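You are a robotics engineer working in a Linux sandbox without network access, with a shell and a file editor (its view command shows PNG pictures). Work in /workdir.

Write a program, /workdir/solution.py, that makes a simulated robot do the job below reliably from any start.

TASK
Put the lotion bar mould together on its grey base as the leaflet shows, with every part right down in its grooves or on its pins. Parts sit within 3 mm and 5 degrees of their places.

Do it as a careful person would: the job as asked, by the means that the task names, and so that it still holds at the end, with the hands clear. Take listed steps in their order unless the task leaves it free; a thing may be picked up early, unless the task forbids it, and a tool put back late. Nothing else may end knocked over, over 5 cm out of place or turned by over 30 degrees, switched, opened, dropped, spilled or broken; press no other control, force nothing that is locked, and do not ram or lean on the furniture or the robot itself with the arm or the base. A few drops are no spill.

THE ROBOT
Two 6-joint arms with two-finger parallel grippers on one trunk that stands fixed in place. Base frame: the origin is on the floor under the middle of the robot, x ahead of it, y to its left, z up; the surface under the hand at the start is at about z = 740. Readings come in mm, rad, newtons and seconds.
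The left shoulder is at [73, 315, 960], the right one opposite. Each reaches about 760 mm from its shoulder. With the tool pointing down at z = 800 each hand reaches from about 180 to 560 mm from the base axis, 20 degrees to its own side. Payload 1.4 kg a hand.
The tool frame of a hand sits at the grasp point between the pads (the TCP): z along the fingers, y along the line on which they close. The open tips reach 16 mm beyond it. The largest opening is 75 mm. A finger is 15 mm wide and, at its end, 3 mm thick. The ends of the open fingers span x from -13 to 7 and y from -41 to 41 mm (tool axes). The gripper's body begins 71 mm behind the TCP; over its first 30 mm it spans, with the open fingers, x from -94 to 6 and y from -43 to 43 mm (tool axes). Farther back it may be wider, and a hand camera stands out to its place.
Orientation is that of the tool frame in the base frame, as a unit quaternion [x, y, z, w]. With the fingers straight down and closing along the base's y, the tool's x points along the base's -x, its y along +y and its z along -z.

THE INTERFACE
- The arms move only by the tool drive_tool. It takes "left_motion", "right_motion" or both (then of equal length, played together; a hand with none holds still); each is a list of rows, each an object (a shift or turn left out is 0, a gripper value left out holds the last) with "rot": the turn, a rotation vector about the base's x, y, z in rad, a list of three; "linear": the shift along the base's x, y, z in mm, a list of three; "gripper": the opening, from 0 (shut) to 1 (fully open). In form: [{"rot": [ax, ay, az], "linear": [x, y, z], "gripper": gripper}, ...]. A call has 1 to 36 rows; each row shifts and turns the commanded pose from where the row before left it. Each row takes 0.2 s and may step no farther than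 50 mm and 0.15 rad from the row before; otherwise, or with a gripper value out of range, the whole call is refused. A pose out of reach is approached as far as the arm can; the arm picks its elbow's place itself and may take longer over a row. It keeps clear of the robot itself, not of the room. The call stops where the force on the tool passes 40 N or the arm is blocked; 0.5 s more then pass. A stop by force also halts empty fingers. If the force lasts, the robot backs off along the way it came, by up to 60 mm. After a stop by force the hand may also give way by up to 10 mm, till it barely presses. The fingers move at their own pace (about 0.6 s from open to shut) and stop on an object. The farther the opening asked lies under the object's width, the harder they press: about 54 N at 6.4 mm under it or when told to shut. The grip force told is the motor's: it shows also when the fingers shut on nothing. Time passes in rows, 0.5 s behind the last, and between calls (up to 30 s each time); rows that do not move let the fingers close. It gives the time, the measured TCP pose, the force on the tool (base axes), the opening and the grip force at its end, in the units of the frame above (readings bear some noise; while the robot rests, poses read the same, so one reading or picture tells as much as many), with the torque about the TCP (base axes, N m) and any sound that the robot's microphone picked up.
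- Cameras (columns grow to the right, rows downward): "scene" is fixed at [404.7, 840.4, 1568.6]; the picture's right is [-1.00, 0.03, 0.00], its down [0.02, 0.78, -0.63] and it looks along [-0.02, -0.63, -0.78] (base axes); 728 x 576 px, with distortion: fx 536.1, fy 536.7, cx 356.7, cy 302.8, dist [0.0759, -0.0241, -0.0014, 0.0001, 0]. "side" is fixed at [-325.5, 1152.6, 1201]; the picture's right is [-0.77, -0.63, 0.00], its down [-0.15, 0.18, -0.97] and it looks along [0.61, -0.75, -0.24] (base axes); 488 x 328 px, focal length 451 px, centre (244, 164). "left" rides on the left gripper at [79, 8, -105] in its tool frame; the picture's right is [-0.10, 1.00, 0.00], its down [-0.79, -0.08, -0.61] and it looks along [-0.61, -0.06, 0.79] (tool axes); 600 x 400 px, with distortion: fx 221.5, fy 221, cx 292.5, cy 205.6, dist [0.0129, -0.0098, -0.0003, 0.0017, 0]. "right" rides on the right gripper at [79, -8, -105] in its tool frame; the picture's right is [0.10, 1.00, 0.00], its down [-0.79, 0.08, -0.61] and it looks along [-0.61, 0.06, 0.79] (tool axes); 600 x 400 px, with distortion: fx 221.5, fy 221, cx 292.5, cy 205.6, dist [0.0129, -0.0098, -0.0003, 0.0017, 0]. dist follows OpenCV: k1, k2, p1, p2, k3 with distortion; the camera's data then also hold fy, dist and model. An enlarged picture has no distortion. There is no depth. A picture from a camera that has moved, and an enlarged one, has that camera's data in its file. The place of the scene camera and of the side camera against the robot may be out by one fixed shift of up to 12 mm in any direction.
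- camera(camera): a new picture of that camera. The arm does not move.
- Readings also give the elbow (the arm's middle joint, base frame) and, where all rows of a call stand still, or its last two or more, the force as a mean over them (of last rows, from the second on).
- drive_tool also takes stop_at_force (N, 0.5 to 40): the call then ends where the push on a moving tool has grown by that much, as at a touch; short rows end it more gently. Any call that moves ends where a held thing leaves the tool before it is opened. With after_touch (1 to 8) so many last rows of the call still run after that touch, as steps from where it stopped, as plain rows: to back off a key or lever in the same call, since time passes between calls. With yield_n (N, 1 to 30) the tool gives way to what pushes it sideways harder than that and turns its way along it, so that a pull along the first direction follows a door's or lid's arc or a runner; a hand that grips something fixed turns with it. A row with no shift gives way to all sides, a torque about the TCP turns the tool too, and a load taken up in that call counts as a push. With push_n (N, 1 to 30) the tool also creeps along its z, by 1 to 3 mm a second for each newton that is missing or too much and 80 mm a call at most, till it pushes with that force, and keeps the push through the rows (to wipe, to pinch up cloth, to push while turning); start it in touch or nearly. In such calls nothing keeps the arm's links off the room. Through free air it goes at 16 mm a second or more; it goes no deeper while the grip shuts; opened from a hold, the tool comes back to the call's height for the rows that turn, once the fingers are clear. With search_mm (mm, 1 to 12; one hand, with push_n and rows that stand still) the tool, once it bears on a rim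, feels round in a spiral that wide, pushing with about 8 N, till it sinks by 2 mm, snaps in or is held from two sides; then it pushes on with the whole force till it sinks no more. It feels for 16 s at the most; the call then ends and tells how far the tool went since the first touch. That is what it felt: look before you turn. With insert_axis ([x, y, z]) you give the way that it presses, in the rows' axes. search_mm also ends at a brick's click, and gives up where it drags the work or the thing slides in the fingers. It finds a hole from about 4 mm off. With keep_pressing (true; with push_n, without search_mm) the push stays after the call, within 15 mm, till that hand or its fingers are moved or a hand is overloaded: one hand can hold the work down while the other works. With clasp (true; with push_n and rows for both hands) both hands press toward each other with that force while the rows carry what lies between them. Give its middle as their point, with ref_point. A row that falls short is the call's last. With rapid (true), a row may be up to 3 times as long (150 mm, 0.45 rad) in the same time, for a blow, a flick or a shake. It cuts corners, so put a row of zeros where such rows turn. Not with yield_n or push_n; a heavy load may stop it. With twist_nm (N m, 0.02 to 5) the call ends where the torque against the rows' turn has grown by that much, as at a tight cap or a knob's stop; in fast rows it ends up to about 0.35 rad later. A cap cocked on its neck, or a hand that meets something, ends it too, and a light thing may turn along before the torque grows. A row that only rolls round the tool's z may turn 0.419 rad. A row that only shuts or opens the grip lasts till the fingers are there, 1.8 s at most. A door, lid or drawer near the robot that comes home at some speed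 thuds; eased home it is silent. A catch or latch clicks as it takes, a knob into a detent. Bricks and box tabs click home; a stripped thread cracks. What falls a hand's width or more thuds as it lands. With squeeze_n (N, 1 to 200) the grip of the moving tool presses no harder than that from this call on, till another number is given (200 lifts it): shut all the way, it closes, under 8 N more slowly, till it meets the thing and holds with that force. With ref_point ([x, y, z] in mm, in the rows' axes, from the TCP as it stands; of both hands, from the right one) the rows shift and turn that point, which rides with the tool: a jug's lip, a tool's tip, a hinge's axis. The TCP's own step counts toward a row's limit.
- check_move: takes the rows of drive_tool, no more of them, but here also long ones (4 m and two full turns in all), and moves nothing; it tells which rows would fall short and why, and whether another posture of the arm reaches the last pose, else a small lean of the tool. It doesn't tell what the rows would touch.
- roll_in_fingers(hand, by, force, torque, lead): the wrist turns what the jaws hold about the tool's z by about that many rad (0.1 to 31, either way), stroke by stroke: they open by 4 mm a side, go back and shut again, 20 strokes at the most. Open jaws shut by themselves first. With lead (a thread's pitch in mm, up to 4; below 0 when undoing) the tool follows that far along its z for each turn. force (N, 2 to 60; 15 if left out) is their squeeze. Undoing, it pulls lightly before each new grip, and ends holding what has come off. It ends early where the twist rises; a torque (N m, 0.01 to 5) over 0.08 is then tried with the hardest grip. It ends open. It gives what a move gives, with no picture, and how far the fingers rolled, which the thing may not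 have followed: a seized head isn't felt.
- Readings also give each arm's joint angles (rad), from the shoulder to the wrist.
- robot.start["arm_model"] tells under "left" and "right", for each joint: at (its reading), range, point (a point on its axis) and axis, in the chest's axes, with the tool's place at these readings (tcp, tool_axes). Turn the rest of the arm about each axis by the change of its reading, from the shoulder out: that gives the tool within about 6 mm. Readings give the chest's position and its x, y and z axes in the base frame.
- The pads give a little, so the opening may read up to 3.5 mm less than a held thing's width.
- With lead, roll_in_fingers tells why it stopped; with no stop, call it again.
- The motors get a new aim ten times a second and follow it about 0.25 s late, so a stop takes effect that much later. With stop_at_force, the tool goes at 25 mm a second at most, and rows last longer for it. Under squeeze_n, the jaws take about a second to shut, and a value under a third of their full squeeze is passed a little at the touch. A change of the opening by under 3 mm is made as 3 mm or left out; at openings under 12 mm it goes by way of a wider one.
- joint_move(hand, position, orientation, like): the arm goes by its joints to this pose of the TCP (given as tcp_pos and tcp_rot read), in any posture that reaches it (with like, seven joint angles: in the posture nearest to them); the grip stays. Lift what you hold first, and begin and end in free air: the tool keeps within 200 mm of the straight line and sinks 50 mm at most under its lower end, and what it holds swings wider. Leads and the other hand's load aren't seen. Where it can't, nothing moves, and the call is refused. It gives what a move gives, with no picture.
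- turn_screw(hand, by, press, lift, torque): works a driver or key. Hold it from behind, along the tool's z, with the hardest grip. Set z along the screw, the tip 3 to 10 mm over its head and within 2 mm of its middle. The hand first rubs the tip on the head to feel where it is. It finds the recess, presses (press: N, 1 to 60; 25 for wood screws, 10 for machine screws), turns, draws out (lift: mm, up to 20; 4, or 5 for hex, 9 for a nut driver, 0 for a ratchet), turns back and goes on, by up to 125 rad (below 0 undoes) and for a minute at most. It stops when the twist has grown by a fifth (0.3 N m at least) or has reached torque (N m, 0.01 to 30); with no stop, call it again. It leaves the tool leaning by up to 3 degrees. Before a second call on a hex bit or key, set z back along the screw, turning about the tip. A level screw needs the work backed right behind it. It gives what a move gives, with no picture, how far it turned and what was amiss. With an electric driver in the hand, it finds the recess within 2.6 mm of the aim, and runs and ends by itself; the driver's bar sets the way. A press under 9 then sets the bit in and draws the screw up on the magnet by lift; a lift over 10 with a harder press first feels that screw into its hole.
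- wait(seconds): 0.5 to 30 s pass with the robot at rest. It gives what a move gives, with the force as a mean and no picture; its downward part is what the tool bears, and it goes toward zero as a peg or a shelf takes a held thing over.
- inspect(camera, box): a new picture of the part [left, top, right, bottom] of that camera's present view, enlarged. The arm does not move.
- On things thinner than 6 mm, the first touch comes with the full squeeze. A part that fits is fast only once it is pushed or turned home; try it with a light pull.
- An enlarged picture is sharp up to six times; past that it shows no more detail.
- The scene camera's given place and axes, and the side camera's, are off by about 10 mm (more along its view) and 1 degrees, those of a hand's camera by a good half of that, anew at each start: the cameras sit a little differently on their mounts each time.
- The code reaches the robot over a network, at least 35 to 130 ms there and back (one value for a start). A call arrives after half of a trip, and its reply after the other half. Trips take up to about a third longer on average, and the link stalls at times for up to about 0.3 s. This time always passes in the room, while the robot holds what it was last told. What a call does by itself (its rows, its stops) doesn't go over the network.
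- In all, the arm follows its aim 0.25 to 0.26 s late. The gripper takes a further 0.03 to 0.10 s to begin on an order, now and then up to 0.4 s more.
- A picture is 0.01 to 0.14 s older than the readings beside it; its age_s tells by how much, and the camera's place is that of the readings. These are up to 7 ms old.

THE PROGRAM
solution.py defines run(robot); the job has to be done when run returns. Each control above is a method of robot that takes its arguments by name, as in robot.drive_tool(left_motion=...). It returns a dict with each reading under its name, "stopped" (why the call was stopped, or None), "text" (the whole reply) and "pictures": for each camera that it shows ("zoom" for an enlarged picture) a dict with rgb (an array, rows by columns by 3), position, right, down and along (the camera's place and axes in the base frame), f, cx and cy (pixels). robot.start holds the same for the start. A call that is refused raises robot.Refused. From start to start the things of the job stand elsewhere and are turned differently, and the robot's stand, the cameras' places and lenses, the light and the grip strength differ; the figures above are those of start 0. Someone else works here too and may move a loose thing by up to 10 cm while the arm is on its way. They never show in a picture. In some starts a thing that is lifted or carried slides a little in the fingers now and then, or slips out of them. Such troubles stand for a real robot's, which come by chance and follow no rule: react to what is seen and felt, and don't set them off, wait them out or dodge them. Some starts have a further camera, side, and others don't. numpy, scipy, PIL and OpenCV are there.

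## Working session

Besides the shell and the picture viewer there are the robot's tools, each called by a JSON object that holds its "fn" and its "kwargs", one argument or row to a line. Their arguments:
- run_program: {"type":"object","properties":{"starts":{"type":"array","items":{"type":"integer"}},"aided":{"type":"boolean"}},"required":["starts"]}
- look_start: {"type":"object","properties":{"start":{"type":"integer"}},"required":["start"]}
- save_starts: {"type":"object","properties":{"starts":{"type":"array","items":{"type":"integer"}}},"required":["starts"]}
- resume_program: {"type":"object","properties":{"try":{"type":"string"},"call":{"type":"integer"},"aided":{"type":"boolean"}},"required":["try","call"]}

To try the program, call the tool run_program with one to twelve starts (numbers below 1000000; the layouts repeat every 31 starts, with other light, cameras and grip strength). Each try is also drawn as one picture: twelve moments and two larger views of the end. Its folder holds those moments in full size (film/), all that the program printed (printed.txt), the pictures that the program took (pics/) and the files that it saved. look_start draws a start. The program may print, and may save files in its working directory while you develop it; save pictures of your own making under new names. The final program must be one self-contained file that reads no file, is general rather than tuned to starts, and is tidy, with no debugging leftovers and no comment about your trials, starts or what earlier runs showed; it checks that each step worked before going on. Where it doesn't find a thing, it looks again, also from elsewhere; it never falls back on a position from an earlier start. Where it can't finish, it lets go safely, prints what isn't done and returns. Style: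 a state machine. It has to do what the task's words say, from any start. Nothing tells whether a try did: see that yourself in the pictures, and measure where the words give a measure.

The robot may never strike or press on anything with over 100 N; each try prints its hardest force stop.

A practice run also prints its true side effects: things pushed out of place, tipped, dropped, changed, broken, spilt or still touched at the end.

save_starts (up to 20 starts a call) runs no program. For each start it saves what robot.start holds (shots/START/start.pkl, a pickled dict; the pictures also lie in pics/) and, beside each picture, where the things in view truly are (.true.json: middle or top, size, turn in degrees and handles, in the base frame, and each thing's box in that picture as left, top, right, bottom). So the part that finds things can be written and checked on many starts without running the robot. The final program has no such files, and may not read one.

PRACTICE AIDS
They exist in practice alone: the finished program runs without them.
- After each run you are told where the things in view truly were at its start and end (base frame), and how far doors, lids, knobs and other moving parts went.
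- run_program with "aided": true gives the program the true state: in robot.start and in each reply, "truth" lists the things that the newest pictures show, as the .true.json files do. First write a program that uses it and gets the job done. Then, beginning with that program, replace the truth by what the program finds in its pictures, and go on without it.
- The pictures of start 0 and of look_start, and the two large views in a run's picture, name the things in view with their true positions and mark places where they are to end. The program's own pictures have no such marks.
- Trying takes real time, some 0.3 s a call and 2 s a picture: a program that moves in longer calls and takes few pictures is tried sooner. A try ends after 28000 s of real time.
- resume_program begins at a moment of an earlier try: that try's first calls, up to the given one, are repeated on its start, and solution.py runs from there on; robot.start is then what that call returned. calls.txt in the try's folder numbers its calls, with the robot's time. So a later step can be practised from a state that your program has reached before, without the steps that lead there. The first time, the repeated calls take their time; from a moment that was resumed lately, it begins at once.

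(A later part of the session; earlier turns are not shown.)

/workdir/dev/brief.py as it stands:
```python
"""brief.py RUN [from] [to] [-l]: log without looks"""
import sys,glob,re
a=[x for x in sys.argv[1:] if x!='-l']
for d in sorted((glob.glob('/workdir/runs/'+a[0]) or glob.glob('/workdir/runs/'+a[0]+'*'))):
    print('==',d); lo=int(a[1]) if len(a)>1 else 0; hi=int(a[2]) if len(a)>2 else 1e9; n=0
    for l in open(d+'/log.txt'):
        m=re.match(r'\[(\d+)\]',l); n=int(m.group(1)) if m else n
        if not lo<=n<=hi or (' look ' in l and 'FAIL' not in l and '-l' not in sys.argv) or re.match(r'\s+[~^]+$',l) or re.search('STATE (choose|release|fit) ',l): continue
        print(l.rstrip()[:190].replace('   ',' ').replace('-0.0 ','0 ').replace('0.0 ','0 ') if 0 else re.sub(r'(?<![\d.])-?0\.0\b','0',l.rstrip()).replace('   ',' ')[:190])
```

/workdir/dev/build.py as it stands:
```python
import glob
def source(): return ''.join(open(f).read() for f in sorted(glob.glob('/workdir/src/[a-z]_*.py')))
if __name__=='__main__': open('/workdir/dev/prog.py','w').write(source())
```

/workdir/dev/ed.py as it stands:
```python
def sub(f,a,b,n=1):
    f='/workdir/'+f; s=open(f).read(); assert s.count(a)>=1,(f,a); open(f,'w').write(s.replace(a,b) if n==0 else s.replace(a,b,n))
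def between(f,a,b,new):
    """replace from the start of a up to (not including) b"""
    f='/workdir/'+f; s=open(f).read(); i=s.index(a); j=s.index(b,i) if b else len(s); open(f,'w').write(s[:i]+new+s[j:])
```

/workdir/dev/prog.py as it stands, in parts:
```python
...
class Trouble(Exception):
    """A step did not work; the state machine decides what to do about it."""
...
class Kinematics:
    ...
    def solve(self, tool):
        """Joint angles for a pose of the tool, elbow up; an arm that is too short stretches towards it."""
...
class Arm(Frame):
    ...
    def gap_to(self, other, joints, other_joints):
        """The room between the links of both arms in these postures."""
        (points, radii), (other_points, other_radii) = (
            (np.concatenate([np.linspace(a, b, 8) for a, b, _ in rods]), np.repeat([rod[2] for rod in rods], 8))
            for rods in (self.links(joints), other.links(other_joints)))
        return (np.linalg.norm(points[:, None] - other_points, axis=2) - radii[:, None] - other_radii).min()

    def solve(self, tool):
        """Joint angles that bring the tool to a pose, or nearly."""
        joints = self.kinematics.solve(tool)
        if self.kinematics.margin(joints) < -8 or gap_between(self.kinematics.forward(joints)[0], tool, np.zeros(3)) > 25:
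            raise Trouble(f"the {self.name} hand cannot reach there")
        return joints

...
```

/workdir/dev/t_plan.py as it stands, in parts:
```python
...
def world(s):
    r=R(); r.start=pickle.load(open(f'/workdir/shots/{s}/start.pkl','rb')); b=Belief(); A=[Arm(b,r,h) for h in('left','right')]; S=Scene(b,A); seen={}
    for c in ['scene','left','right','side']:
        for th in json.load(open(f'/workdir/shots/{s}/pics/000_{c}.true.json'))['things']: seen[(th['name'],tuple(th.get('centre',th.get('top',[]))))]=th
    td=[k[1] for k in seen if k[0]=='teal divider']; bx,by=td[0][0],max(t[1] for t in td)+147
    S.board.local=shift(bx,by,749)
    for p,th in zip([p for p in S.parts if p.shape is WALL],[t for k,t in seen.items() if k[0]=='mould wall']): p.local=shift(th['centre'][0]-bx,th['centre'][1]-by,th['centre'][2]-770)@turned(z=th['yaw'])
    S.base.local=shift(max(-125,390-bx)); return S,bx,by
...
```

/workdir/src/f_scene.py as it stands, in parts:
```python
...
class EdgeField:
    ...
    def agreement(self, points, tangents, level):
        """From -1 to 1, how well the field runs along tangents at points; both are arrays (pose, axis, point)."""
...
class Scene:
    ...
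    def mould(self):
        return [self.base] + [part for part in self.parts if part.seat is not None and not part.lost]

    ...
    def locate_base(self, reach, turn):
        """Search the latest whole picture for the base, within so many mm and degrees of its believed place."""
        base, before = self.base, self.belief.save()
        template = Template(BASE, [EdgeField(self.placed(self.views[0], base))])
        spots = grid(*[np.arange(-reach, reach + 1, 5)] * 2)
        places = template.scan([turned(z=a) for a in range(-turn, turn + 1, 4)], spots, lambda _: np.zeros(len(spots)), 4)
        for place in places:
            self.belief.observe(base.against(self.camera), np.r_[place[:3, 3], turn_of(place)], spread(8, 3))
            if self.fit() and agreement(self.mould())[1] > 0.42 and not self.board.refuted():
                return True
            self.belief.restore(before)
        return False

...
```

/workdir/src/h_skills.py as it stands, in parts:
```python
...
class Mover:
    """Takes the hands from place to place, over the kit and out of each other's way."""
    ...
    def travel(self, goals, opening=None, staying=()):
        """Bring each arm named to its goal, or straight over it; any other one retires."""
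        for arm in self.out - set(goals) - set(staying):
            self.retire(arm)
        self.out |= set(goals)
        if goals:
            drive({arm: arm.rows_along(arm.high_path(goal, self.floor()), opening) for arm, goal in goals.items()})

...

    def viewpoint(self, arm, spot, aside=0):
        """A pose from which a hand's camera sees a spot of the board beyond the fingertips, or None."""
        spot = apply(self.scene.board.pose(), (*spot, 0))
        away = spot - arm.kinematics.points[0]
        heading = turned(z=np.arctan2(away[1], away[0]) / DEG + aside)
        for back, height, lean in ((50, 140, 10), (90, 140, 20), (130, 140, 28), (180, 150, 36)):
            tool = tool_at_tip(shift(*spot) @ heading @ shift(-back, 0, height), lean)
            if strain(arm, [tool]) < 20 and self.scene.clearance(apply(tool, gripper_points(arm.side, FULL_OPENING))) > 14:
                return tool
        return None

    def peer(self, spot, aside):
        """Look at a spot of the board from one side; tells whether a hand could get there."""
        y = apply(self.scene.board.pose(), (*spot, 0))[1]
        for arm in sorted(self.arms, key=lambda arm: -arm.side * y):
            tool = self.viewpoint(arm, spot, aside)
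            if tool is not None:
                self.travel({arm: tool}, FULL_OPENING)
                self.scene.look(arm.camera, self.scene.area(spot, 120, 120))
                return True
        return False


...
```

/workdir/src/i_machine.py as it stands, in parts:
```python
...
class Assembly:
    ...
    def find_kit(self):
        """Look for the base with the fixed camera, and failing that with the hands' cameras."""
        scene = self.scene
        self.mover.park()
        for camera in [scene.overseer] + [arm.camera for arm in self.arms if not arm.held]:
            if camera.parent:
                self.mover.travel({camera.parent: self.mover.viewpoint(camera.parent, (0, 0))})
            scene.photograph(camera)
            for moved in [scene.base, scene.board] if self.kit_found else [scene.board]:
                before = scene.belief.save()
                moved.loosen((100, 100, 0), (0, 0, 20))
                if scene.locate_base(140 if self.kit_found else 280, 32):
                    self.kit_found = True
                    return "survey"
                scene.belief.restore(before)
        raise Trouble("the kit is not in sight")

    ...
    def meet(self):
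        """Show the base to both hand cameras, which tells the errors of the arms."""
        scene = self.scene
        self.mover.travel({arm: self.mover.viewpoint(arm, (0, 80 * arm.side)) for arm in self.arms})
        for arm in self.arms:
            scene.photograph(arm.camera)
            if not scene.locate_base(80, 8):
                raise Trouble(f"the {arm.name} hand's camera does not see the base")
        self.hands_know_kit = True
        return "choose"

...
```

```bash
cd /workdir; cat > /tmp/e5.py <<'EOF'
import sys; sys.path.insert(0,'/workdir/dev')
from ed import *
sub('src/f_scene.py','agreement(self.mould())[1] > 0.42 and','agreement(self.mould())[1] > 0.33 and')
sub('src/h_skills.py','''    def peer(self, spot, aside):''','''    def face(self, spots, outward):
        """Turn the cameras of some hands on spots of the board, from so many degrees farther out than straight ahead."""
        goals = {arm: self.viewpoint(arm, spot, -arm.side * outward) for arm, spot in spots.items()}
        if any(goal is None for goal in goals.values()):
            raise Trouble("a hand cannot get a view of the board")
        self.travel(goals)

    def peer(self, spot, aside):''')
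sub('src/h_skills.py','def viewpoint(self, arm, spot, aside=0):','def viewpoint(self, arm, spot, aside):')
sub('src/i_machine.py','self.mover.travel({camera.parent: self.mover.viewpoint(camera.parent, (0, 0))})','self.mover.face({camera.parent: (0, 0)}, 15 * (self.setbacks % 3))')
sub('src/i_machine.py','self.mover.travel({arm: self.mover.viewpoint(arm, (0, 80 * arm.side)) for arm in self.arms})','self.mover.face({arm: (0, 80 * arm.side) for arm in self.arms}, 15 * (self.setbacks % 3))')
EOF
python3 /tmp/e5.py; python3 dev/build.py; cat dev/t_plan.py | head -20; cat > /tmp/t8.py <<'EOF'
import sys; sys.path.insert(0,'/workdir/dev')
from t_plan import *
bad=0; least=999
for s in range(31):
    S,bx,by=world(s); M=Mover(S)
    for o in (0,15,30):
        g={a:M.viewpoint(a,(0,80*a.side),-a.side*o) for a in S.arms}
        if any(v is None for v in g.values()): print(s,bx,by,o,'none'); continue
        l,r=S.arms; least=min(least,l.gap_to(r,l.solve(g[l]),r.solve(g[r])))
print(least)
EOF
cd dev; sed -i 's/Scene(b,arms)/Scene(b,arms,None)/; s/Scene(belief,arms)/Scene(belief,arms,None)/' t_plan.py; python3 /tmp/t8.py
```

```text
from dbg import *
from prog import *
import json,sys
class R: pass
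def world(s):
    r=R(); r.start=pickle.load(open(f'/workdir/shots/{s}/start.pkl','rb')); b=Belief(); A=[Arm(b,r,h) for h in('left','right')]; S=Scene(b,A); seen={}
    for c in ['scene','left','right','side']:
        for th in json.load(open(f'/workdir/shots/{s}/pics/000_{c}.true.json'))['things']: seen[(th['name'],tuple(th.get('centre',th.get('top',[]))))]=th
    td=[k[1] for k in seen if k[0]=='teal divider']; bx,by=td[0][0],max(t[1] for t in td)+147
    S.board.local=shift(bx,by,749)
    for p,th in zip([p for p in S.parts if p.shape is WALL],[t for k,t in seen.items() if k[0]=='mould wall']): p.local=shift(th['centre'][0]-bx,th['centre'][1]-by,th['centre'][2]-770)@turned(z=th['yaw'])
    S.base.local=shift(max(-125,390-bx)); return S,bx,by
def desc(k):
    g=k.grasp.local; return '%s%d/%d%s=%d'%(k.arm.name[0].upper(),round(tip_of(g)[0]),round(np.arcsin(-(g[:3,2]@np.cross(g[:3,1],(0,0,1))))/DEG),'n' if k.opening-k.grasp.width<10 else '',k.cost)
if __name__=='__main__':
  for s in ([int(a) for a in sys.argv[1:]] or range(31)):
    S,bx,by=world(s); out=[]; t=time.time()
    try:
      for shape,seats in STEPS:
        parts=[p for p in S.parts if p.shape is shape]; seats=list(seats); out.append('|'); keep=NoneTraceback (most recent call last):
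  File "/tmp/t8.py", line 5, in <module>
    S,bx,by=world(s); M=Mover(S)
            ~~~~~^^^
  File "/workdir/dev/t_plan.py", line 6, in world
    r=R(); r.start=pickle.load(open(f'/workdir/shots/{s}/start.pkl','rb')); b=Belief(); A=[Arm(b,r,h) for h in('left','right')]; S=Scene(b,A); seen={}
                                                                                                                                   ~~~~~^^^^^
TypeError: Scene.__init__() missing 1 required positional argument: 'overseer'
```

```bash
cd /workdir/dev; sed -i 's/S=Scene(b,A)/S=Scene(b,A,None)/' t_plan.py; python3 /tmp/t8.py; timeout 560 python3 t_plan2.py 2>&1 | awk '{n=gsub(/rest/,"rest"); h=gsub(/ H/," H"); if ($0 ~ /no plan|no route|loop/) print; else printf "%s:r%d,h%d,%s ", $1,n,h,$NF}'
```

```text
67.82526922804124
0:r0,h0,t6 1:r1,h0,t5 2:r1,h0,t9 3:r0,h0,t14 4:r0,h0,t4 5:r2,h0,t12 6:r0,h0,t4 7:r0,h0,t7 8:r1,h0,t11 9:r1,h0,t10 10:r0,h0,t3 11:r0,h0,t4 12:r0,h0,t7 13:r2,h0,t16 14:r0,h0,t9 15:r0,h0,t7 16:r0,h0,t3 17:r0,h0,t3 18:r1,h0,t10 19:r3,h0,t12 20:r0,h0,t10 21:r0,h0,t3 22:r1,h0,t11 23:r1,h0,t9 24:r0,h0,t12 25:r0,h0,t12 26:r3,h0,t12 27:r1,h0,t7 28:r1,h0,t9 29:r1,h0,t7 30:r0,h0,t4 
```

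```bash
cd /workdir/dev; cat t_survey.py | head -40
```

```text
"""offline survey on saved start pictures"""
from dbg import *
import prog, json, sys
from prog import *
class R:
    Refused=KeyError
    def __init__(s,n): s.start=pickle.load(open(f'/workdir/shots/{n}/start.pkl','rb')); s.u={c:und(p) for c,p in s.start['pictures'].items()}
    def inspect(s,camera,box):
        p=dict(s.u[camera]); h,w=p['rgb'].shape[:2]; k=w/(box[2]-box[0])
        M=np.array([[k,0,-k*box[0]+.5*k-.5],[0,k,-k*box[1]+.5*k-.5]]); p['rgb']=cv2.warpAffine(p['rgb'],M,(w,h),flags=cv2.INTER_CUBIC,borderMode=cv2.BORDER_REPLICATE)
        p['f']*=k; p['cx']=(p['cx']-box[0])*k; p['cy']=(p['cy']-box[1])*k; return {'pictures':{'zoom':p}}
Mover.park=lambda s:None
for n in ([int(a) for a in sys.argv[1:]] or range(31)):
    r=R(n); A=Assembly(r); S=A.scene; t=time.time(); seen={}
    for c in ['scene','left','right','side']:
        for th in json.load(open(f'/workdir/shots/{n}/pics/000_{c}.true.json'))['things']: seen[(th['name'],tuple(th.get('centre',th.get('top',[]))))]=th
    td=[k[1] for k in seen if k[0]=='teal divider']; bx,by=td[0][0],max(t[1] for t in td)+147
    W=np.array([np.array(k[1])-(bx,by,749) for k in seen if k[0]=='mould wall'])
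    try: A.step(); A.step(); A.step(); e=''
    except Trouble as x: e=x
    err=[np.linalg.norm(W-apply(p.local,WALL.middle),axis=1) for p in S.parts if p.shape is WALL and not p.lost]
    print(n,(S.board.pose()[:3,3]-(bx,by,749)).round(0),'walls',[(int(d.argmin()),round(d.min())) for d in err],'lost',[p.shape.name for p in A.lost()],e,'t%.0f'%(time.time()-t),flush=True)
```

```bash
cd /workdir/dev; sed -i 's/^Mover.park=lambda s:None/Mover.park=lambda s:None\ndef _no(*a,**k): raise Trouble("would use hands")\nMover.face=_no/' t_survey.py; (python3 t_survey.py $(seq 1001 1030) > /tmp/s1.txt 2>&1 & python3 t_survey.py $(seq 1031 1060) > /tmp/s2.txt 2>&1; wait); cat /tmp/s1.txt /tmp/s2.txt | python3 -c "
import sys,re
ok=0
for l in sys.stdin:
    m=re.match(r'(\d+) \[(.*?)\] walls \[(.*)\] lost \[(.*?)\]',l)
    if not m: print(l.strip()[:150]); continue
    w=eval('['+m.group(3)+']'); off=max(abs(float(v)) for v in m.group(2).split())
    if off>40 or m.group(4) or len({a for a,b in w})<4 or max(b for a,b in w)>6: print(l.strip()[:170])
    else: ok+=1
print('ok',ok)"
```

```text
1001 [  7. -22.   0.] walls [(2, 0), (0, 0)] lost ['corner post', 'corner post', 'wall', 'wall']  t12
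Trouble in state find_kit: would use hands
1004 [ 8. -7. -1.] walls [(2, 2), (3, 1), (0, 2)] lost ['wall']  t17
1005 [ 2. -0.  0.] walls [(2, 1), (3, 1), (1, 2), (0, 0)] lost ['corner post']  t16
1006 [17.  8.  0.] walls [(3, 2), (2, 0), (0, 0)] lost ['wall']  t9
1009 [ 1. -2.  0.] walls [(3, 1), (2, 1), (0, 0)] lost ['wall']  t16
1010 [2. 8. 1.] walls [(3, 1), (2, 1), (1, 10), (0, 1)] lost []  t18
1012 [-13. -19.   0.] walls [(3, 0), (2, 0), (1, 4), (0, 2)] lost ['corner post', 'corner post', 'corner post']  t18
1013 [-6.  8. -0.] walls [(3, 0), (2, 7), (1, 0), (0, 0)] lost []  t10
1014 [4. 1. 0.] walls [(3, 4), (2, 1), (0, 0)] lost ['wall']  t13
1017 [8. 9. 1.] walls [(1, 0), (2, 0), (3, 2), (0, 0)] lost ['lock bar']  t12
1018 [-17. -11.   1.] walls [(3, 1), (2, 0), (1, 6), (0, 0)] lost ['corner post']  t11
1019 [-11.   0.  -1.] walls [(2, 2)] lost ['wall', 'wall', 'wall']  t15
1022 [ 2. 29. -1.] walls [(3, 1), (2, 2), (0, 0)] lost ['wall']  t15
1023 [-3. 15. -1.] walls [(3, 2), (3, 49), (0, 1)] lost ['wall']  t18
Trouble in state find_kit: would use hands
1025 [-12.  -3.   1.] walls [(2, 0), (3, 1), (0, 0)] lost ['wall']  t13
1026 [13.  9.  1.] walls [(2, 2), (3, 2), (0, 1)] lost ['wall']  t16
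1029 [ 4.  3. -0.] walls [(3, 2), (2, 1), (0, 1)] lost ['wall']  t16
1031 [-14. -11.   1.] walls [(3, 3)] lost ['wall', 'wall', 'wall']  t16
1032 [ 8. 10. -0.] walls [(3, 1), (2, 0), (0, 5)] lost ['wall']  t12
1035 [-13.   2.   0.] walls [(2, 3), (3, 2), (0, 1)] lost ['wall']  t17
1037 [ 0. 15. -1.] walls [(3, 1), (2, 0), (0, 1)] lost ['wall']  t19
1038 [ 8. -9. -1.] walls [(3, 1), (2, 0), (1, 0), (0, 2)] lost ['corner post', 'corner post']  t12
1040 [ 7. -4.  0.] walls [(3, 1), (2, 0), (0, 0)] lost ['wall']  t9
1044 [-22.  18.  -0.] walls [(3, 1), (2, 4), (1, 8), (0, 0)] lost ['corner post']  t16
Trouble in state find_kit: would use hands
1046 [-52.  20.   0.] walls [(3, 0), (2, 0), (0, 49), (0, 0)] lost []  t1
1047 [ 9. -8.  2.] walls [(3, 1), (2, 0), (0, 0)] lost ['corner post', 'wall']  t11
1048 [-13.   9.  -0.] walls [(3, 2), (2, 2), (0, 3)] lost ['wall']  t17
Trouble in state find_kit: would use hands
1050 [-2. 70.  0.] walls [(2, 49), (2, 0), (1, 0), (0, 0)] lost []  t1
1051 [ 5. -3.  1.] walls [(3, 2), (2, 3), (0, 2)] lost ['wall']  t18
1053 [-43.  -6.   1.] walls [(3, 1), (1, 1), (0, 2), (2, 1)] lost []  t18
Trouble in state find_kit: would use hands
1056 [-5.  5.  1.] walls [(3, 1), (2, 1), (0, 55), (1, 7)] lost ['pink divider']  t20
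1057 [ 1. -4.  1.] walls [(3, 1), (2, 0), (0, 0)] lost ['wall']  t9
1060 [ 5.  9. -0.] walls [] lost ['wall', 'wall', 'wall', 'wall']  t17
ok 27
```

```bash
cd /workdir; cat /tmp/s1.txt /tmp/s2.txt | grep -A1 "find_kit" | grep "^1" | cut -c1-5 | tr '\n' ' '; echo '{}' > dev/cfg.json; python3 dev/build.py
```

```text
1002  1024  1046  1050  1055  
```

{"fn": "run_program", "kwargs": {
  "starts": [1001,1002,1012,1019,1023,1024,1031,1046,1047,1050,1056,1060]
}}

```text
start 1001: the program ran to its end; ended at 789 s after 824 calls; force stops 0; side effects: none; picture: runs/038_start1001/film.png
truly, at the start (base frame, mm): corner post middle [524.0, 372.0, 782.0], turned -90.0 degrees; corner post middle [524.0, 324.0, 782.0], turned -90.0 degrees; corner post middle [580.0, 372.0, 782.0], turned -90.0 degrees; corner post middle [580.0, 324.0, 782.0], turned -90.0 degrees; mould wall middle [552.0, 274.0, 770.0], turned 0.0 degrees; mould wall middle [540.0, 478.0, 761.0], turned 2.0 degrees; mould wall middle [552.0, 176.0, 770.0], turned 0.0 degrees; mould wall middle [552.0, 127.0, 770.0], turned 0.0 degrees; teal divider middle [552.0, -167.0, 770.0], turned 0.0 degrees; teal divider middle [552.0, -263.0, 770.0], turned 0.0 degrees; pink divider middle [552.0, -215.0, 770.0], turned 0.0 degrees; pink divider middle [552.0, -311.0, 770.0], turned 0.0 degrees; lock bar middle [552.0, -361.0, 762.0], turned 0.0 degrees; lock bar middle [552.0, -411.0, 762.0], turned 0.0 degrees
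truly, at the end (base frame, mm): corner post middle [638.0, 66.0, 790.0], turned -90.0 degrees; corner post middle [637.0, -108.0, 790.0], turned -91.0 degrees; corner post middle [464.0, 67.0, 790.0], turned -90.0 degrees; corner post middle [463.0, -107.0, 790.0], turned 180.0 degrees; mould wall middle [551.0, 67.0, 790.0], turned 0.0 degrees; mould wall middle [463.0, -20.0, 790.0], turned -91.0 degrees; mould wall middle [549.0, -108.0, 790.0], turned 0.0 degrees; mould wall middle [638.0, -21.0, 790.0], turned -90.0 degrees; teal divider middle [523.0, -21.0, 790.0], turned 89.0 degrees; teal divider middle [577.0, -21.0, 790.0], turned 90.0 degrees; pink divider middle [550.0, -48.0, 790.0], turned 0.0 degrees; pink divider middle [551.0, 6.0, 790.0], turned 0.0 degrees; lock bar middle [638.0, -21.0, 816.0], turned 90.0 degrees; lock bar middle [463.0, -20.0, 816.0], turned 90.0 degrees
The mould is put together.
calls 824 state None seated 14 real 1330 {'inspect': 319, 'drive_tool': 861}

start 1002: the program ran to its end; ended at 664 s after 737 calls; force stops 0; side effects: none; picture: runs/038_start1002/film.png
truly, at the start (base frame, mm): corner post middle [474.0, 422.0, 782.0], turned -90.0 degrees; corner post middle [474.0, 374.0, 782.0], turned -90.0 degrees; corner post middle [530.0, 422.0, 782.0], turned -90.0 degrees; corner post middle [530.0, 374.0, 782.0], turned -90.0 degrees; mould wall middle [502.0, 324.0, 770.0], turned 0.0 degrees; mould wall middle [502.0, 275.0, 770.0], turned 0.0 degrees; mould wall middle [502.0, 226.0, 770.0], turned 0.0 degrees; mould wall middle [502.0, 177.0, 770.0], turned 0.0 degrees; teal divider middle [502.0, -117.0, 770.0], turned 0.0 degrees; teal divider middle [502.0, -213.0, 770.0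], turned 0.0 degrees; pink divider middle [502.0, -165.0, 770.0], turned 0.0 degrees; pink divider middle [502.0, -261.0, 770.0], turned 0.0 degrees; lock bar middle [502.0, -311.0, 762.0], turned 0.0 degrees; lock bar middle [502.0, -361.0, 762.0], turned 0.0 degrees
truly, at the end (base frame, mm): corner post middle [410.0, -58.0, 790.0], turned -90.0 degrees; corner post middle [584.0, -58.0, 790.0], turned -90.0 degrees; corner post middle [585.0, 116.0, 790.0], turned -90.0 degrees; corner post middle [410.0, 116.0, 790.0], turned -90.0 degrees; mould wall middle [410.0, 30.0, 790.0], turned -90.0 degrees; mould wall middle [497.0, 116.0, 790.0], turned 0.0 degrees; mould wall middle [497.0, -58.0, 790.0], turned -1.0 degrees; mould wall middle [584.0, 29.0, 790.0], turned -90.0 degrees; teal divider middle [524.0, 29.0, 790.0], turned 90.0 degrees; teal divider middle [470.0, 29.0, 790.0], turned 90.0 degrees; pink divider middle [497.0, 56.0, 790.0], turned 0.0 degrees; pink divider middle [497.0, 2.0, 790.0], turned 0.0 degrees; lock bar middle [584.0, 29.0, 816.0], turned 90.0 degrees; lock bar middle [410.0, 29.0, 816.0], turned 90.0 degrees
The mould is put together.
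calls 737 state None seated 14 real 1106 {'inspect': 266, 'drive_tool': 725}

start 1012: the program ran to its end; ended at 673 s after 712 calls; force stops 0; side effects: none; picture: runs/038_start1012/film.png
truly, at the start (base frame, mm): corner post middle [474.0, 522.0, 782.0], turned -90.0 degrees; corner post middle [474.0, 474.0, 782.0], turned -90.0 degrees; corner post middle [530.0, 522.0, 782.0], turned -90.0 degrees; corner post middle [530.0, 474.0, 782.0], turned -90.0 degrees; mould wall middle [502.0, 424.0, 770.0], turned 0.0 degrees; mould wall middle [453.0, 384.0, 770.0], turned -178.0 degrees; mould wall middle [502.0, 326.0, 770.0], turned 0.0 degrees; mould wall middle [502.0, 277.0, 770.0], turned 0.0 degrees; teal divider middle [502.0, -17.0, 770.0], turned 0.0 degrees; teal divider middle [502.0, -113.0, 770.0], turned 0.0 degrees; pink divider middle [502.0, -65.0, 770.0], turned 0.0 degrees; pink divider middle [502.0, -161.0, 770.0], turned 0.0 degrees; lock bar middle [502.0, -211.0, 762.0], turned 0.0 degrees; lock bar middle [502.0, -261.0, 762.0], turned 0.0 degrees
truly, at the end (base frame, mm): corner post middle [412.0, 38.0, 790.0], turned -89.0 degrees; corner post middle [586.0, 41.0, 790.0], turned -89.0 degrees; corner post middle [584.0, 215.0, 790.0], turned -89.0 degrees; corner post middle [409.0, 212.0, 790.0], turned -89.0 degrees; mould wall middle [585.0, 127.0, 790.0], turned -89.0 degrees; mould wall middle [500.0, 39.0, 790.0], turned -179.0 degrees; mould wall middle [411.0, 125.0, 790.0], turned -89.0 degrees; mould wall middle [496.0, 214.0, 790.0], turned 1.0 degrees; teal divider middle [525.0, 126.0, 790.0], turned -89.0 degrees; teal divider middle [471.0, 126.0, 790.0], turned 91.0 degrees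; pink divider middle [498.0, 153.0, 790.0], turned 1.0 degrees; pink divider middle [499.0, 99.0, 790.0], turned 1.0 degrees; lock bar middle [585.0, 128.0, 816.0], turned 91.0 degrees; lock bar middle [411.0, 125.0, 816.0], turned 91.0 degrees
The mould is put together.
calls 712 state None seated 14 real 1140 {'inspect': 272, 'drive_tool': 742}

start 1019: the program ran to its end; ended at 781 s after 767 calls; force stops 0; side effects: none; picture: runs/038_start1019/film.png
truly, at the start (base frame, mm): corner post middle [474.0, 322.0, 782.0], turned -90.0 degrees; corner post middle [474.0, 274.0, 782.0], turned -90.0 degrees; corner post middle [530.0, 322.0, 782.0], turned -90.0 degrees; corner post middle [530.0, 274.0, 782.0], turned -90.0 degrees; mould wall middle [502.0, 224.0, 770.0], turned 0.0 degrees; mould wall middle [502.0, 175.0, 770.0], turned 0.0 degrees; mould wall middle [502.0, 126.0, 770.0], turned 0.0 degrees; mould wall middle [404.0, 71.0, 770.0], turned 178.0 degrees; teal divider middle [502.0, -217.0, 770.0], turned 0.0 degrees; teal divider middle [502.0, -313.0, 770.0], turned 0.0 degrees; pink divider middle [502.0, -265.0, 770.0], turned 0.0 degrees; pink divider middle [502.0, -361.0, 770.0], turned 0.0 degrees; lock bar middle [502.0, -411.0, 762.0], turned 0.0 degrees; lock bar middle [502.0, -461.0, 762.0], turned 0.0 degrees; mould base middle [502.0, -70.0, 759.0], turned -90.0 degrees; mould kit board middle [487.0, -70.0, 750.0], turned -90.0 degrees
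truly, at the end (base frame, mm): corner post middle [588.0, 20.0, 790.0], turned -90.0 degrees; corner post middle [588.0, -155.0, 790.0], turned -90.0 degrees; corner post middle [413.0, 19.0, 790.0], turned -90.0 degrees; corner post middle [414.0, -155.0, 790.0], turned -180.0 degrees; mould wall middle [413.0, -68.0, 790.0], turned -90.0 degrees; mould wall middle [500.0, 20.0, 790.0], turned 1.0 degrees; mould wall middle [588.0, -68.0, 790.0], turned -90.0 degrees; mould wall middle [501.0, -155.0, 790.0], turned -180.0 degrees; teal divider middle [527.0, -68.0, 790.0], turned 90.0 degrees; teal divider middle [473.0, -68.0, 790.0], turned 90.0 degrees; pink divider middle [501.0, -41.0, 790.0], turned 0.0 degrees; pink divider middle [500.0, -96.0, 790.0], turned 0.0 degrees; lock bar middle [587.0, -68.0, 816.0], turned 90.0 degrees; lock bar middle [413.0, -68.0, 816.0], turned 90.0 degrees
The mould is put together.
calls 767 state None seated 14 real 1272 {'inspect': 329, 'drive_tool': 820}

start 1023: the program ran to its end; ended at 748 s after 725 calls; force stops 0; side effects: none; picture: runs/038_start1023/film.png
truly, at the start (base frame, mm): corner post middle [424.0, 472.0, 782.0], turned -90.0 degrees; corner post middle [424.0, 424.0, 782.0], turned -90.0 degrees; corner post middle [480.0, 472.0, 782.0], turned -90.0 degrees; corner post middle [480.0, 424.0, 782.0], turned -90.0 degrees; mould wall middle [452.0, 374.0, 770.0], turned 0.0 degrees; mould wall middle [535.0, 543.0, 767.0], turned -88.0 degrees; mould wall middle [452.0, 276.0, 770.0], turned 0.0 degrees; mould wall middle [499.0, 229.0, 770.0], turned -2.0 degrees; teal divider middle [452.0, -67.0, 770.0], turned 0.0 degrees; teal divider middle [452.0, -163.0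, 770.0], turned 0.0 degrees; pink divider middle [452.0, -115.0, 770.0], turned 0.0 degrees; pink divider middle [452.0, -211.0, 770.0], turned 0.0 degrees; lock bar middle [452.0, -261.0, 762.0], turned 0.0 degrees; lock bar middle [452.0, -311.0, 762.0], turned 0.0 degrees
truly, at the end (base frame, mm): corner post middle [359.0, 165.0, 790.0], turned -89.0 degrees; corner post middle [535.0, -8.0, 790.0], turned -89.0 degrees; corner post middle [533.0, 167.0, 790.0], turned -89.0 degrees; corner post middle [360.0, -9.0, 790.0], turned -90.0 degrees; mould wall middle [360.0, 79.0, 790.0], turned -90.0 degrees; mould wall middle [448.0, -8.0, 790.0], turned -180.0 degrees; mould wall middle [446.0, 167.0, 790.0], turned 1.0 degrees; mould wall middle [534.0, 80.0, 790.0], turned -89.0 degrees; teal divider middle [475.0, 79.0, 790.0], turned 91.0 degrees; teal divider middle [421.0, 79.0, 790.0], turned 91.0 degrees; pink divider middle [447.0, 106.0, 790.0], turned 0.0 degrees; pink divider middle [448.0, 52.0, 790.0], turned 0.0 degrees; lock bar middle [534.0, 80.0, 816.0], turned 91.0 degrees; lock bar middle [360.0, 79.0, 816.0], turned 91.0 degrees
The mould is put together.
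calls 725 state None seated 14 real 1174 {'inspect': 318, 'drive_tool': 723}

start 1024: the program ran to its end; ended at 717 s after 750 calls; force stops 0; side effects: none; picture: runs/038_start1024/film.png
truly, at the start (base frame, mm): corner post middle [474.0, 372.0, 782.0], turned -90.0 degrees; corner post middle [474.0, 324.0, 782.0], turned -90.0 degrees; corner post middle [530.0, 372.0, 782.0], turned -90.0 degrees; corner post middle [530.0, 324.0, 782.0], turned -90.0 degrees; mould wall middle [502.0, 274.0, 770.0], turned 0.0 degrees; mould wall middle [502.0, 225.0, 770.0], turned 0.0 degrees; mould wall middle [502.0, 176.0, 770.0], turned 0.0 degrees; mould wall middle [502.0, 127.0, 770.0], turned 0.0 degrees; teal divider middle [502.0, -167.0, 770.0], turned 0.0 degrees; teal divider middle [502.0, -263.0, 770.0], turned 0.0 degrees; pink divider middle [502.0, -215.0, 770.0], turned 0.0 degrees; pink divider middle [502.0, -311.0, 770.0], turned 0.0 degrees; lock bar middle [502.0, -361.0, 762.0], turned 0.0 degrees; lock bar middle [502.0, -411.0, 762.0], turned 0.0 degrees; mould base middle [502.0, -20.0, 759.0], turned -90.0 degrees; mould kit board middle [487.0, -20.0, 750.0], turned -90.0 degrees
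truly, at the end (base frame, mm): corner post middle [414.0, -106.0, 790.0], turned 180.0 degrees; corner post middle [588.0, -107.0, 790.0], turned -90.0 degrees; corner post middle [414.0, 68.0, 790.0], turned -90.0 degrees; corner post middle [588.0, 68.0, 790.0], turned -90.0 degrees; mould wall middle [413.0, -18.0, 790.0], turned -90.0 degrees; mould wall middle [501.0, 68.0, 790.0], turned 0.0 degrees; mould wall middle [500.0, -106.0, 790.0], turned 0.0 degrees; mould wall middle [589.0, -19.0, 790.0], turned -90.0 degrees; teal divider middle [528.0, -19.0, 790.0], turned 90.0 degrees; teal divider middle [474.0, -18.0, 790.0], turned 90.0 degrees; pink divider middle [500.0, 8.0, 790.0], turned 0.0 degrees; pink divider middle [501.0, -45.0, 790.0], turned 0.0 degrees; lock bar middle [588.0, -19.0, 816.0], turned 90.0 degrees; lock bar middle [414.0, -19.0, 816.0], turned 90.0 degrees
The mould is put together.
calls 750 state None seated 14 real 1169 {'inspect': 288, 'drive_tool': 748}

start 1031: the program ran to its end; ended at 721 s after 765 calls; force stops 0; side effects: none; picture: runs/038_start1031/film.png
truly, at the start (base frame, mm): corner post middle [524.0, 372.0, 782.0], turned -90.0 degrees; corner post middle [524.0, 324.0, 782.0], turned -90.0 degrees; corner post middle [580.0, 372.0, 782.0], turned -90.0 degrees; corner post middle [580.0, 324.0, 782.0], turned -90.0 degrees; mould wall middle [552.0, 274.0, 770.0], turned 0.0 degrees; mould wall middle [676.0, 382.0, 770.0], turned 35.0 degrees; mould wall middle [552.0, 176.0, 770.0], turned 0.0 degrees; mould wall middle [552.0, 127.0, 770.0], turned 0.0 degrees; teal divider middle [552.0, -167.0, 770.0], turned 0.0 degrees; teal divider middle [552.0, -263.0, 770.0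], turned 0.0 degrees; pink divider middle [552.0, -215.0, 770.0], turned 0.0 degrees; pink divider middle [552.0, -311.0, 770.0], turned 0.0 degrees; lock bar middle [552.0, -361.0, 762.0], turned 0.0 degrees; lock bar middle [552.0, -411.0, 762.0], turned 0.0 degrees
truly, at the end (base frame, mm): corner post middle [464.0, -104.0, 790.0], turned 180.0 degrees; corner post middle [638.0, -105.0, 790.0], turned -90.0 degrees; corner post middle [465.0, 70.0, 790.0], turned -90.0 degrees; corner post middle [639.0, 70.0, 790.0], turned -90.0 degrees; mould wall middle [551.0, 70.0, 790.0], turned 0.0 degrees; mould wall middle [464.0, -18.0, 790.0], turned -90.0 degrees; mould wall middle [551.0, -105.0, 790.0], turned 0.0 degrees; mould wall middle [638.0, -18.0, 790.0], turned -90.0 degrees; teal divider middle [578.0, -18.0, 790.0], turned 90.0 degrees; teal divider middle [524.0, -18.0, 790.0], turned 90.0 degrees; pink divider middle [551.0, 9.0, 790.0], turned 0.0 degrees; pink divider middle [550.0, -45.0, 790.0], turned 0.0 degrees; lock bar middle [638.0, -18.0, 816.0], turned 90.0 degrees; lock bar middle [464.0, -17.0, 816.0], turned 90.0 degrees
The mould is put together.
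calls 765 state None seated 14 real 1194 {'inspect': 279, 'drive_tool': 769}

start 1046: the program ran to its end; ended at 739 s after 762 calls; force stops 0; side effects: none; picture: runs/038_start1046/film.png
truly, at the start (base frame, mm): corner post middle [524.0, 372.0, 782.0], turned -90.0 degrees; corner post middle [524.0, 324.0, 782.0], turned -90.0 degrees; corner post middle [580.0, 372.0, 782.0], turned -90.0 degrees; corner post middle [580.0, 324.0, 782.0], turned -90.0 degrees; mould wall middle [552.0, 274.0, 770.0], turned 0.0 degrees; mould wall middle [436.0, 238.0, 770.0], turned 94.0 degrees; mould wall middle [552.0, 176.0, 770.0], turned 0.0 degrees; mould wall middle [552.0, 127.0, 770.0], turned 0.0 degrees; teal divider middle [552.0, -167.0, 770.0], turned 0.0 degrees; teal divider middle [552.0, -263.0, 770.0], turned 0.0 degrees; pink divider middle [552.0, -215.0, 770.0], turned 0.0 degrees; pink divider middle [552.0, -311.0, 770.0], turned 0.0 degrees; lock bar middle [552.0, -361.0, 762.0], turned 0.0 degrees; lock bar middle [552.0, -411.0, 762.0], turned 0.0 degrees
truly, at the end (base frame, mm): corner post middle [464.0, -107.0, 790.0], turned 180.0 degrees; corner post middle [638.0, -108.0, 790.0], turned -91.0 degrees; corner post middle [465.0, 67.0, 790.0], turned -91.0 degrees; corner post middle [639.0, 66.0, 790.0], turned -90.0 degrees; mould wall middle [464.0, -20.0, 790.0], turned -90.0 degrees; mould wall middle [553.0, 67.0, 790.0], turned 180.0 degrees; mould wall middle [550.0, -108.0, 790.0], turned 0.0 degrees; mould wall middle [639.0, -21.0, 790.0], turned -91.0 degrees; teal divider middle [525.0, -21.0, 790.0], turned 89.0 degrees; teal divider middle [579.0, -21.0, 790.0], turned 89.0 degrees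; pink divider middle [551.0, -48.0, 790.0], turned 0.0 degrees; pink divider middle [552.0, 6.0, 790.0], turned 0.0 degrees; lock bar middle [639.0, -21.0, 816.0], turned 89.0 degrees; lock bar middle [464.0, -20.0, 816.0], turned 90.0 degrees
The mould is put together.
calls 762 state None seated 14 real 1225 {'inspect': 310, 'drive_tool': 789}

start 1047: the program ran to its end; ended at 738 s after 719 calls; force stops 0; side effects: none; picture: runs/038_start1047/film.png
truly, at the start (base frame, mm): corner post middle [424.0, 522.0, 782.0], turned -90.0 degrees; corner post middle [424.0, 474.0, 782.0], turned -90.0 degrees; corner post middle [480.0, 522.0, 782.0], turned -90.0 degrees; corner post middle [480.0, 474.0, 782.0], turned -90.0 degrees; mould wall middle [452.0, 424.0, 770.0], turned 0.0 degrees; mould wall middle [580.0, 492.0, 770.0], turned -87.0 degrees; mould wall middle [452.0, 326.0, 770.0], turned 0.0 degrees; mould wall middle [452.0, 277.0, 770.0], turned 0.0 degrees; teal divider middle [452.0, -17.0, 770.0], turned 0.0 degrees; teal divider middle [452.0, -113.0, 770.0], turned 0.0 degrees; pink divider middle [452.0, -65.0, 770.0], turned 0.0 degrees; pink divider middle [452.0, -161.0, 770.0], turned 0.0 degrees; lock bar middle [452.0, -211.0, 762.0], turned 0.0 degrees; lock bar middle [452.0, -261.0, 762.0], turned 0.0 degrees
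truly, at the end (base frame, mm): corner post middle [359.0, 214.0, 790.0], turned -89.0 degrees; corner post middle [537.0, 43.0, 790.0], turned -89.0 degrees; corner post middle [533.0, 217.0, 790.0], turned -89.0 degrees; corner post middle [362.0, 40.0, 790.0], turned -89.0 degrees; mould wall middle [450.0, 41.0, 790.0], turned 1.0 degrees; mould wall middle [535.0, 130.0, 790.0], turned 91.0 degrees; mould wall middle [360.0, 127.0, 790.0], turned -89.0 degrees; mould wall middle [446.0, 216.0, 790.0], turned 1.0 degrees; teal divider middle [475.0, 128.0, 790.0], turned -89.0 degrees; teal divider middle [421.0, 128.0, 790.0], turned 91.0 degrees; pink divider middle [447.0, 155.0, 790.0], turned 1.0 degrees; pink divider middle [449.0, 101.0, 790.0], turned 1.0 degrees; lock bar middle [535.0, 129.0, 816.0], turned 91.0 degrees; lock bar middle [361.0, 127.0, 816.0], turned 91.0 degrees
The mould is put together.
calls 719 state None seated 14 real 1214 {'inspect': 316, 'drive_tool': 765}

start 1050: the program ran to its end; ended at 823 s after 824 calls; force stops 0; side effects: none; picture: runs/038_start1050/film.png
truly, at the start (base frame, mm): corner post middle [474.0, 322.0, 782.0], turned -90.0 degrees; corner post middle [474.0, 274.0, 782.0], turned -90.0 degrees; corner post middle [530.0, 322.0, 782.0], turned -90.0 degrees; corner post middle [530.0, 274.0, 782.0], turned -90.0 degrees; mould wall middle [502.0, 224.0, 770.0], turned 0.0 degrees; mould wall middle [502.0, 175.0, 770.0], turned 0.0 degrees; mould wall middle [502.0, 126.0, 770.0], turned 0.0 degrees; mould wall middle [404.0, 71.0, 770.0], turned 178.0 degrees; teal divider middle [502.0, -217.0, 770.0], turned 0.0 degrees; teal divider middle [502.0, -313.0, 770.0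], turned 0.0 degrees; pink divider middle [502.0, -265.0, 770.0], turned 0.0 degrees; pink divider middle [502.0, -361.0, 770.0], turned 0.0 degrees; lock bar middle [502.0, -411.0, 762.0], turned 0.0 degrees; lock bar middle [502.0, -461.0, 762.0], turned 0.0 degrees
truly, at the end (base frame, mm): corner post middle [586.0, 17.0, 790.0], turned -91.0 degrees; corner post middle [584.0, -157.0, 790.0], turned -91.0 degrees; corner post middle [412.0, 20.0, 790.0], turned -91.0 degrees; corner post middle [409.0, -155.0, 790.0], turned 179.0 degrees; mould wall middle [411.0, -67.0, 790.0], turned -91.0 degrees; mould wall middle [500.0, 18.0, 790.0], turned -1.0 degrees; mould wall middle [585.0, -70.0, 790.0], turned -91.0 degrees; mould wall middle [497.0, -156.0, 790.0], turned 179.0 degrees; teal divider middle [525.0, -69.0, 790.0], turned 89.0 degrees; teal divider middle [471.0, -68.0, 790.0], turned 89.0 degrees; pink divider middle [499.0, -42.0, 790.0], turned -1.0 degrees; pink divider middle [497.0, -95.0, 790.0], turned -1.0 degrees; lock bar middle [585.0, -70.0, 816.0], turned 89.0 degrees; lock bar middle [410.0, -67.0, 816.0], turned 89.0 degrees
Trouble in state fit: the move was stopped: stopped in row 8 (right hand): the held thing left the tool; the commanded pose is now the measured one
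The mould is put together.
calls 824 state None seated 14 real 1312 {'inspect': 329, 'drive_tool': 843}

start 1056: the program ran to its end; ended at 762 s after 767 calls; force stops 0; side effects: none; picture: runs/038_start1056/film.png
truly, at the start (base frame, mm): corner post middle [524.0, 372.0, 782.0], turned -90.0 degrees; corner post middle [524.0, 324.0, 782.0], turned -90.0 degrees; corner post middle [580.0, 372.0, 782.0], turned -90.0 degrees; corner post middle [580.0, 324.0, 782.0], turned -90.0 degrees; mould wall middle [552.0, 274.0, 770.0], turned 0.0 degrees; mould wall middle [533.0, 457.0, 761.0], turned -174.0 degrees; mould wall middle [552.0, 176.0, 770.0], turned 0.0 degrees; mould wall middle [532.0, 131.0, 770.0], turned -11.0 degrees; teal divider middle [552.0, -167.0, 770.0], turned 0.0 degrees; teal divider middle [552.0, -263.0, 770.0], turned 0.0 degrees; pink divider middle [552.0, -215.0, 770.0], turned 0.0 degrees; pink divider middle [552.0, -311.0, 770.0], turned 0.0 degrees; lock bar middle [552.0, -361.0, 762.0], turned 0.0 degrees; lock bar middle [552.0, -411.0, 762.0], turned 0.0 degrees
truly, at the end (base frame, mm): corner post middle [642.0, 65.0, 790.0], turned -91.0 degrees; corner post middle [640.0, -110.0, 790.0], turned -91.0 degrees; corner post middle [468.0, 67.0, 790.0], turned -91.0 degrees; corner post middle [465.0, -107.0, 790.0], turned 179.0 degrees; mould wall middle [554.0, 66.0, 790.0], turned -1.0 degrees; mould wall middle [641.0, -22.0, 790.0], turned 89.0 degrees; mould wall middle [466.0, -20.0, 790.0], turned -91.0 degrees; mould wall middle [552.0, -108.0, 790.0], turned -1.0 degrees; teal divider middle [526.0, -21.0, 790.0], turned 90.0 degrees; teal divider middle [580.0, -22.0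, 790.0], turned 89.0 degrees; pink divider middle [554.0, -48.0, 790.0], turned -1.0 degrees; pink divider middle [554.0, 5.0, 790.0], turned -1.0 degrees; lock bar middle [641.0, -22.0, 816.0], turned 89.0 degrees; lock bar middle [466.0, -20.0, 816.0], turned 89.0 degrees
The mould is put together.
calls 767 state None seated 14 real 1248 {'inspect': 278, 'drive_tool': 784}

start 1060: the program ran to its end; ended at 663 s after 720 calls; force stops 0; side effects: none; picture: runs/038_start1060/film.png
truly, at the start (base frame, mm): corner post middle [474.0, 422.0, 782.0], turned -90.0 degrees; corner post middle [474.0, 374.0, 782.0], turned -90.0 degrees; corner post middle [530.0, 422.0, 782.0], turned -90.0 degrees; corner post middle [530.0, 374.0, 782.0], turned -90.0 degrees; mould wall middle [502.0, 324.0, 770.0], turned 0.0 degrees; mould wall middle [540.0, 523.0, 761.0], turned 174.0 degrees; mould wall middle [502.0, 226.0, 770.0], turned 0.0 degrees; mould wall middle [534.0, 172.0, 770.0], turned 167.0 degrees; teal divider middle [502.0, -117.0, 770.0], turned 0.0 degrees; teal divider middle [502.0, -213.0, 770.0], turned 0.0 degrees; pink divider middle [502.0, -165.0, 770.0], turned 0.0 degrees; pink divider middle [502.0, -261.0, 770.0], turned 0.0 degrees; lock bar middle [502.0, -311.0, 762.0], turned 0.0 degrees; lock bar middle [502.0, -361.0, 762.0], turned 0.0 degrees
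truly, at the end (base frame, mm): corner post middle [588.0, 118.0, 790.0], turned -90.0 degrees; corner post middle [589.0, -57.0, 790.0], turned -90.0 degrees; corner post middle [414.0, 117.0, 790.0], turned -90.0 degrees; corner post middle [414.0, -57.0, 790.0], turned -90.0 degrees; mould wall middle [501.0, 117.0, 790.0], turned 0.0 degrees; mould wall middle [414.0, 30.0, 790.0], turned 90.0 degrees; mould wall middle [502.0, -57.0, 790.0], turned 0.0 degrees; mould wall middle [589.0, 30.0, 790.0], turned 90.0 degrees; teal divider middle [528.0, 30.0, 790.0], turned 90.0 degrees; teal divider middle [474.0, 30.0, 790.0], turned 90.0 degrees; pink divider middle [501.0, 57.0, 790.0], turned 0.0 degrees; pink divider middle [502.0, 3.0, 790.0], turned 0.0 degrees; lock bar middle [588.0, 31.0, 816.0], turned 90.0 degrees; lock bar middle [414.0, 30.0, 816.0], turned 90.0 degrees
The mould is put together.
calls 720 state None seated 14 real 1103 {'inspect': 271, 'drive_tool': 707}
```

```bash
cd /workdir; cat dev/cfg.json; python3 dev/brief.py 038_start1050 | grep -B3 -A8 "STOPPED" | grep -v "move to" | cut -c1-190; cat dev/fits.py; python3 dev/fits.py '038_*' 10 | cut -c1-200 | tail -25; grep -c "STATE search\|STATE examine" runs/038_*/log.txt | sed 's/runs.038_start//; s/.log.txt//' | tr '\n' ' '; grep -h "seated" runs/038_*/log.txt | cut -c1-120
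```

```text
{}
[670] STATE pick t=659 real=1047 right lock bar at (0 -341.4 8.1 | -0.5 0 0.1) seat (87.0 0 62.0 | 0 0 90.0) cost 0 approach (-17.2 0 11.8 | 0 -18.0 0) open 32 depth 14
[683] STATE route t=674 real=1061
[684] STOPPED stopped in row 8 (right hand): the held thing left the tool; the commanded pose is now the measured one
[684] PRINT Trouble in state fit: the move was stopped: stopped in row 8 (right hand): the held thing left the tool; the commanded pose is now the measured one
[684] STATE recover t=676 real=1063
[685] STATE survey t=677 real=1063
[694] STATE search t=682 real=1073
[697] guess lock bar near [  -3. -340.] score 10.3 match 0.97 par 58 (-6.6 -345.0 18.3 | 12.6 -179.5 1.6) mid [  -7. -345. 13.]
[700] guess lock bar near [  -3. -340.] score 11.2 match 0.95 par 58 (-6.6 -345.1 18.3 | 178.5 12.5 0) mid [  -7. -345. 13.]
[700] STATE pick t=698 real=1097 right lock bar at (-6.6 -345.1 18.3 | 178.5 12.5 0) seat (87.0 0 62.0 | 0 0 90.0) cost 0 approach (-17.2 0 -1.8 | 177.8 0 -28.2) open 32 depth 14
[713] STATE route t=715 real=1112
"""fits.py RUNGLOB [shape letters]: one line a fit: commanded>got heights"""
import sys,glob,re
for d in sorted(glob.glob('/workdir/runs/'+sys.argv[1]+'*')):
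    print('==',d); cur=None; name=''
    for l in open(d+'/log.txt'):
        m=re.search(r'STATE pick .*?(left|right) (\w+ ?\w*) at',l)
        if m: name=m.group(1)[0]+' '+m.group(2)[:6]
        if 'STATE fit' in l: cur=[l.split()[0],name]
        m=re.search(r'move to \((\S+) (\S+) (\S+) \|.*? got \((\S+) (\S+) (\S+) \|',l)
        if m and cur is not None: cur.append('%.0f>%.0f'%(float(m.group(3)),float(m.group(6))))
        if cur and ('STATE release' in l or 'PRINT' in l):
            if len(cur)-2>=int(sys.argv[2] if len(sys.argv)>2 else 0) or 'PRINT' in l: print(' '.join(cur)[:170],'!' if 'PRINT' in l else '')
            cur=None
== /workdir/runs/038_start1001
[452] r teal d 54>54 54>54 44>44 41>41 41>40 41>42 41>41 53>47 54>52 54>52 44>45 41>42 41>42 41>41 41>41 54>53 54>51 54>52 54>52 54>53 44>50 44>44 41>41 41>41 41>42 41>41 
== /workdir/runs/038_start1002
[65] l corner 27>23 17>19 17>18 17>16 5>10 17>18 17>19 17>19 17>16 17>19 5>6 -3>0 
== /workdir/runs/038_start1012
== /workdir/runs/038_start1019
[193] l corner 27>28 17>19 17>14 17>16 5>12 17>15 17>17 17>18 5>9 -3>0 
== /workdir/runs/038_start1023
[402] r teal d 54>52 54>53 44>45 41>42 34>34 -3>0 47>44 54>53 54>53 54>54 44>45 41>42 34>34 -3>0 
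== /workdir/runs/038_start1024
== /workdir/runs/038_start1031
== /workdir/runs/038_start1046
[261] l wall 54>50 54>52 54>54 44>45 41>41 41>40 41>39 41>40 34>34 -3>0 
== /workdir/runs/038_start1047
== /workdir/runs/038_start1050
[297] l wall 54>51 54>51 54>54 44>44 41>40 41>40 34>39 34>35 -3>2 47>46 54>51 54>52 44>44 41>42 34>35 -3>1 
[478] r teal d 54>54 54>54 44>46 41>38 41>38 41>41 41>40 34>33 -3>-0 48>45 54>53 54>53 44>43 41>41 34>33 -3>0 
[683] r lock b !
== /workdir/runs/038_start1056
== /workdir/runs/038_start1060
1001:0 1002:0 1012:0 1019:0 1023:1 1024:0 1031:1 1046:0 1047:0 1050:2 1056:1 1060:0 [824] seated c0.2 c0.0 c0.0 c-0.0 w0.1 w0.0 w0.0 w0.1 t-0.1 p0.0 t0.2 p-0.0 l-0.1 l0.2
[737] seated c0.0 c-0.0 c0.0 c0.0 w0.1 w0.1 w0.1 w-0.0 t0.3 p0.3 t0.0 p0.2 l0.0 l0.1
[712] seated c0.2 c0.0 c-0.0 c0.1 w0.1 w0.1 w0.1 w0.2 t0.2 p0.5 t0.1 p0.5 l-0.0 l0.1
[767] seated c0.0 c-0.0 c0.0 c0.0 w0.1 w-0.0 w0.1 w-0.0 t-0.0 p0.2 t0.0 p0.1 l-0.0 l0.3
[725] seated c0.1 c0.0 c0.0 c0.0 w0.0 w0.1 w0.0 w0.1 t0.0 p0.0 t0.0 p0.0 l-0.0 l0.1
[750] seated c0.2 c0.1 c0.0 c-0.0 w0.1 w0.1 w0.1 w-0.1 t0.5 p0.0 t-0.1 p-0.0 l-0.0 l0.2
[765] seated c0.0 c0.0 c0.0 c0.0 w0.1 w0.0 w0.0 w0.0 t-0.0 p0.5 t0.1 p0.3 l-0.0 l0.2
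[762] seated c0.0 c0.0 c-0.0 c0.0 w0.0 w0.1 w0.1 w-0.0 t0.0 p0.1 t0.2 p0.1 l-0.1 l0.1
[719] seated c0.2 c0.0 c0.0 c0.1 w0.1 w0.0 w0.2 w0.0 t0.0 p0.4 t0.0 p0.6 l-0.1 l0.2
[824] seated c0.0 c-0.0 c0.1 c0.0 w0.1 w0.0 w0.0 w0.0 t0.2 p0.0 t-0.0 p0.0 l-0.1 l0.2
[767] seated c0.0 c0.0 c0.0 c-0.0 w0.0 w0.0 w0.2 w0.0 t0.1 p0.0 t0.2 p0.0 l0.0 l0.2
[720] seated c0.1 c0.0 c0.0 c-0.0 w-0.0 w0.1 w0.0 w0.1 t0.4 p-0.0 t0.1 p-0.0 l0.0 l0.2
```

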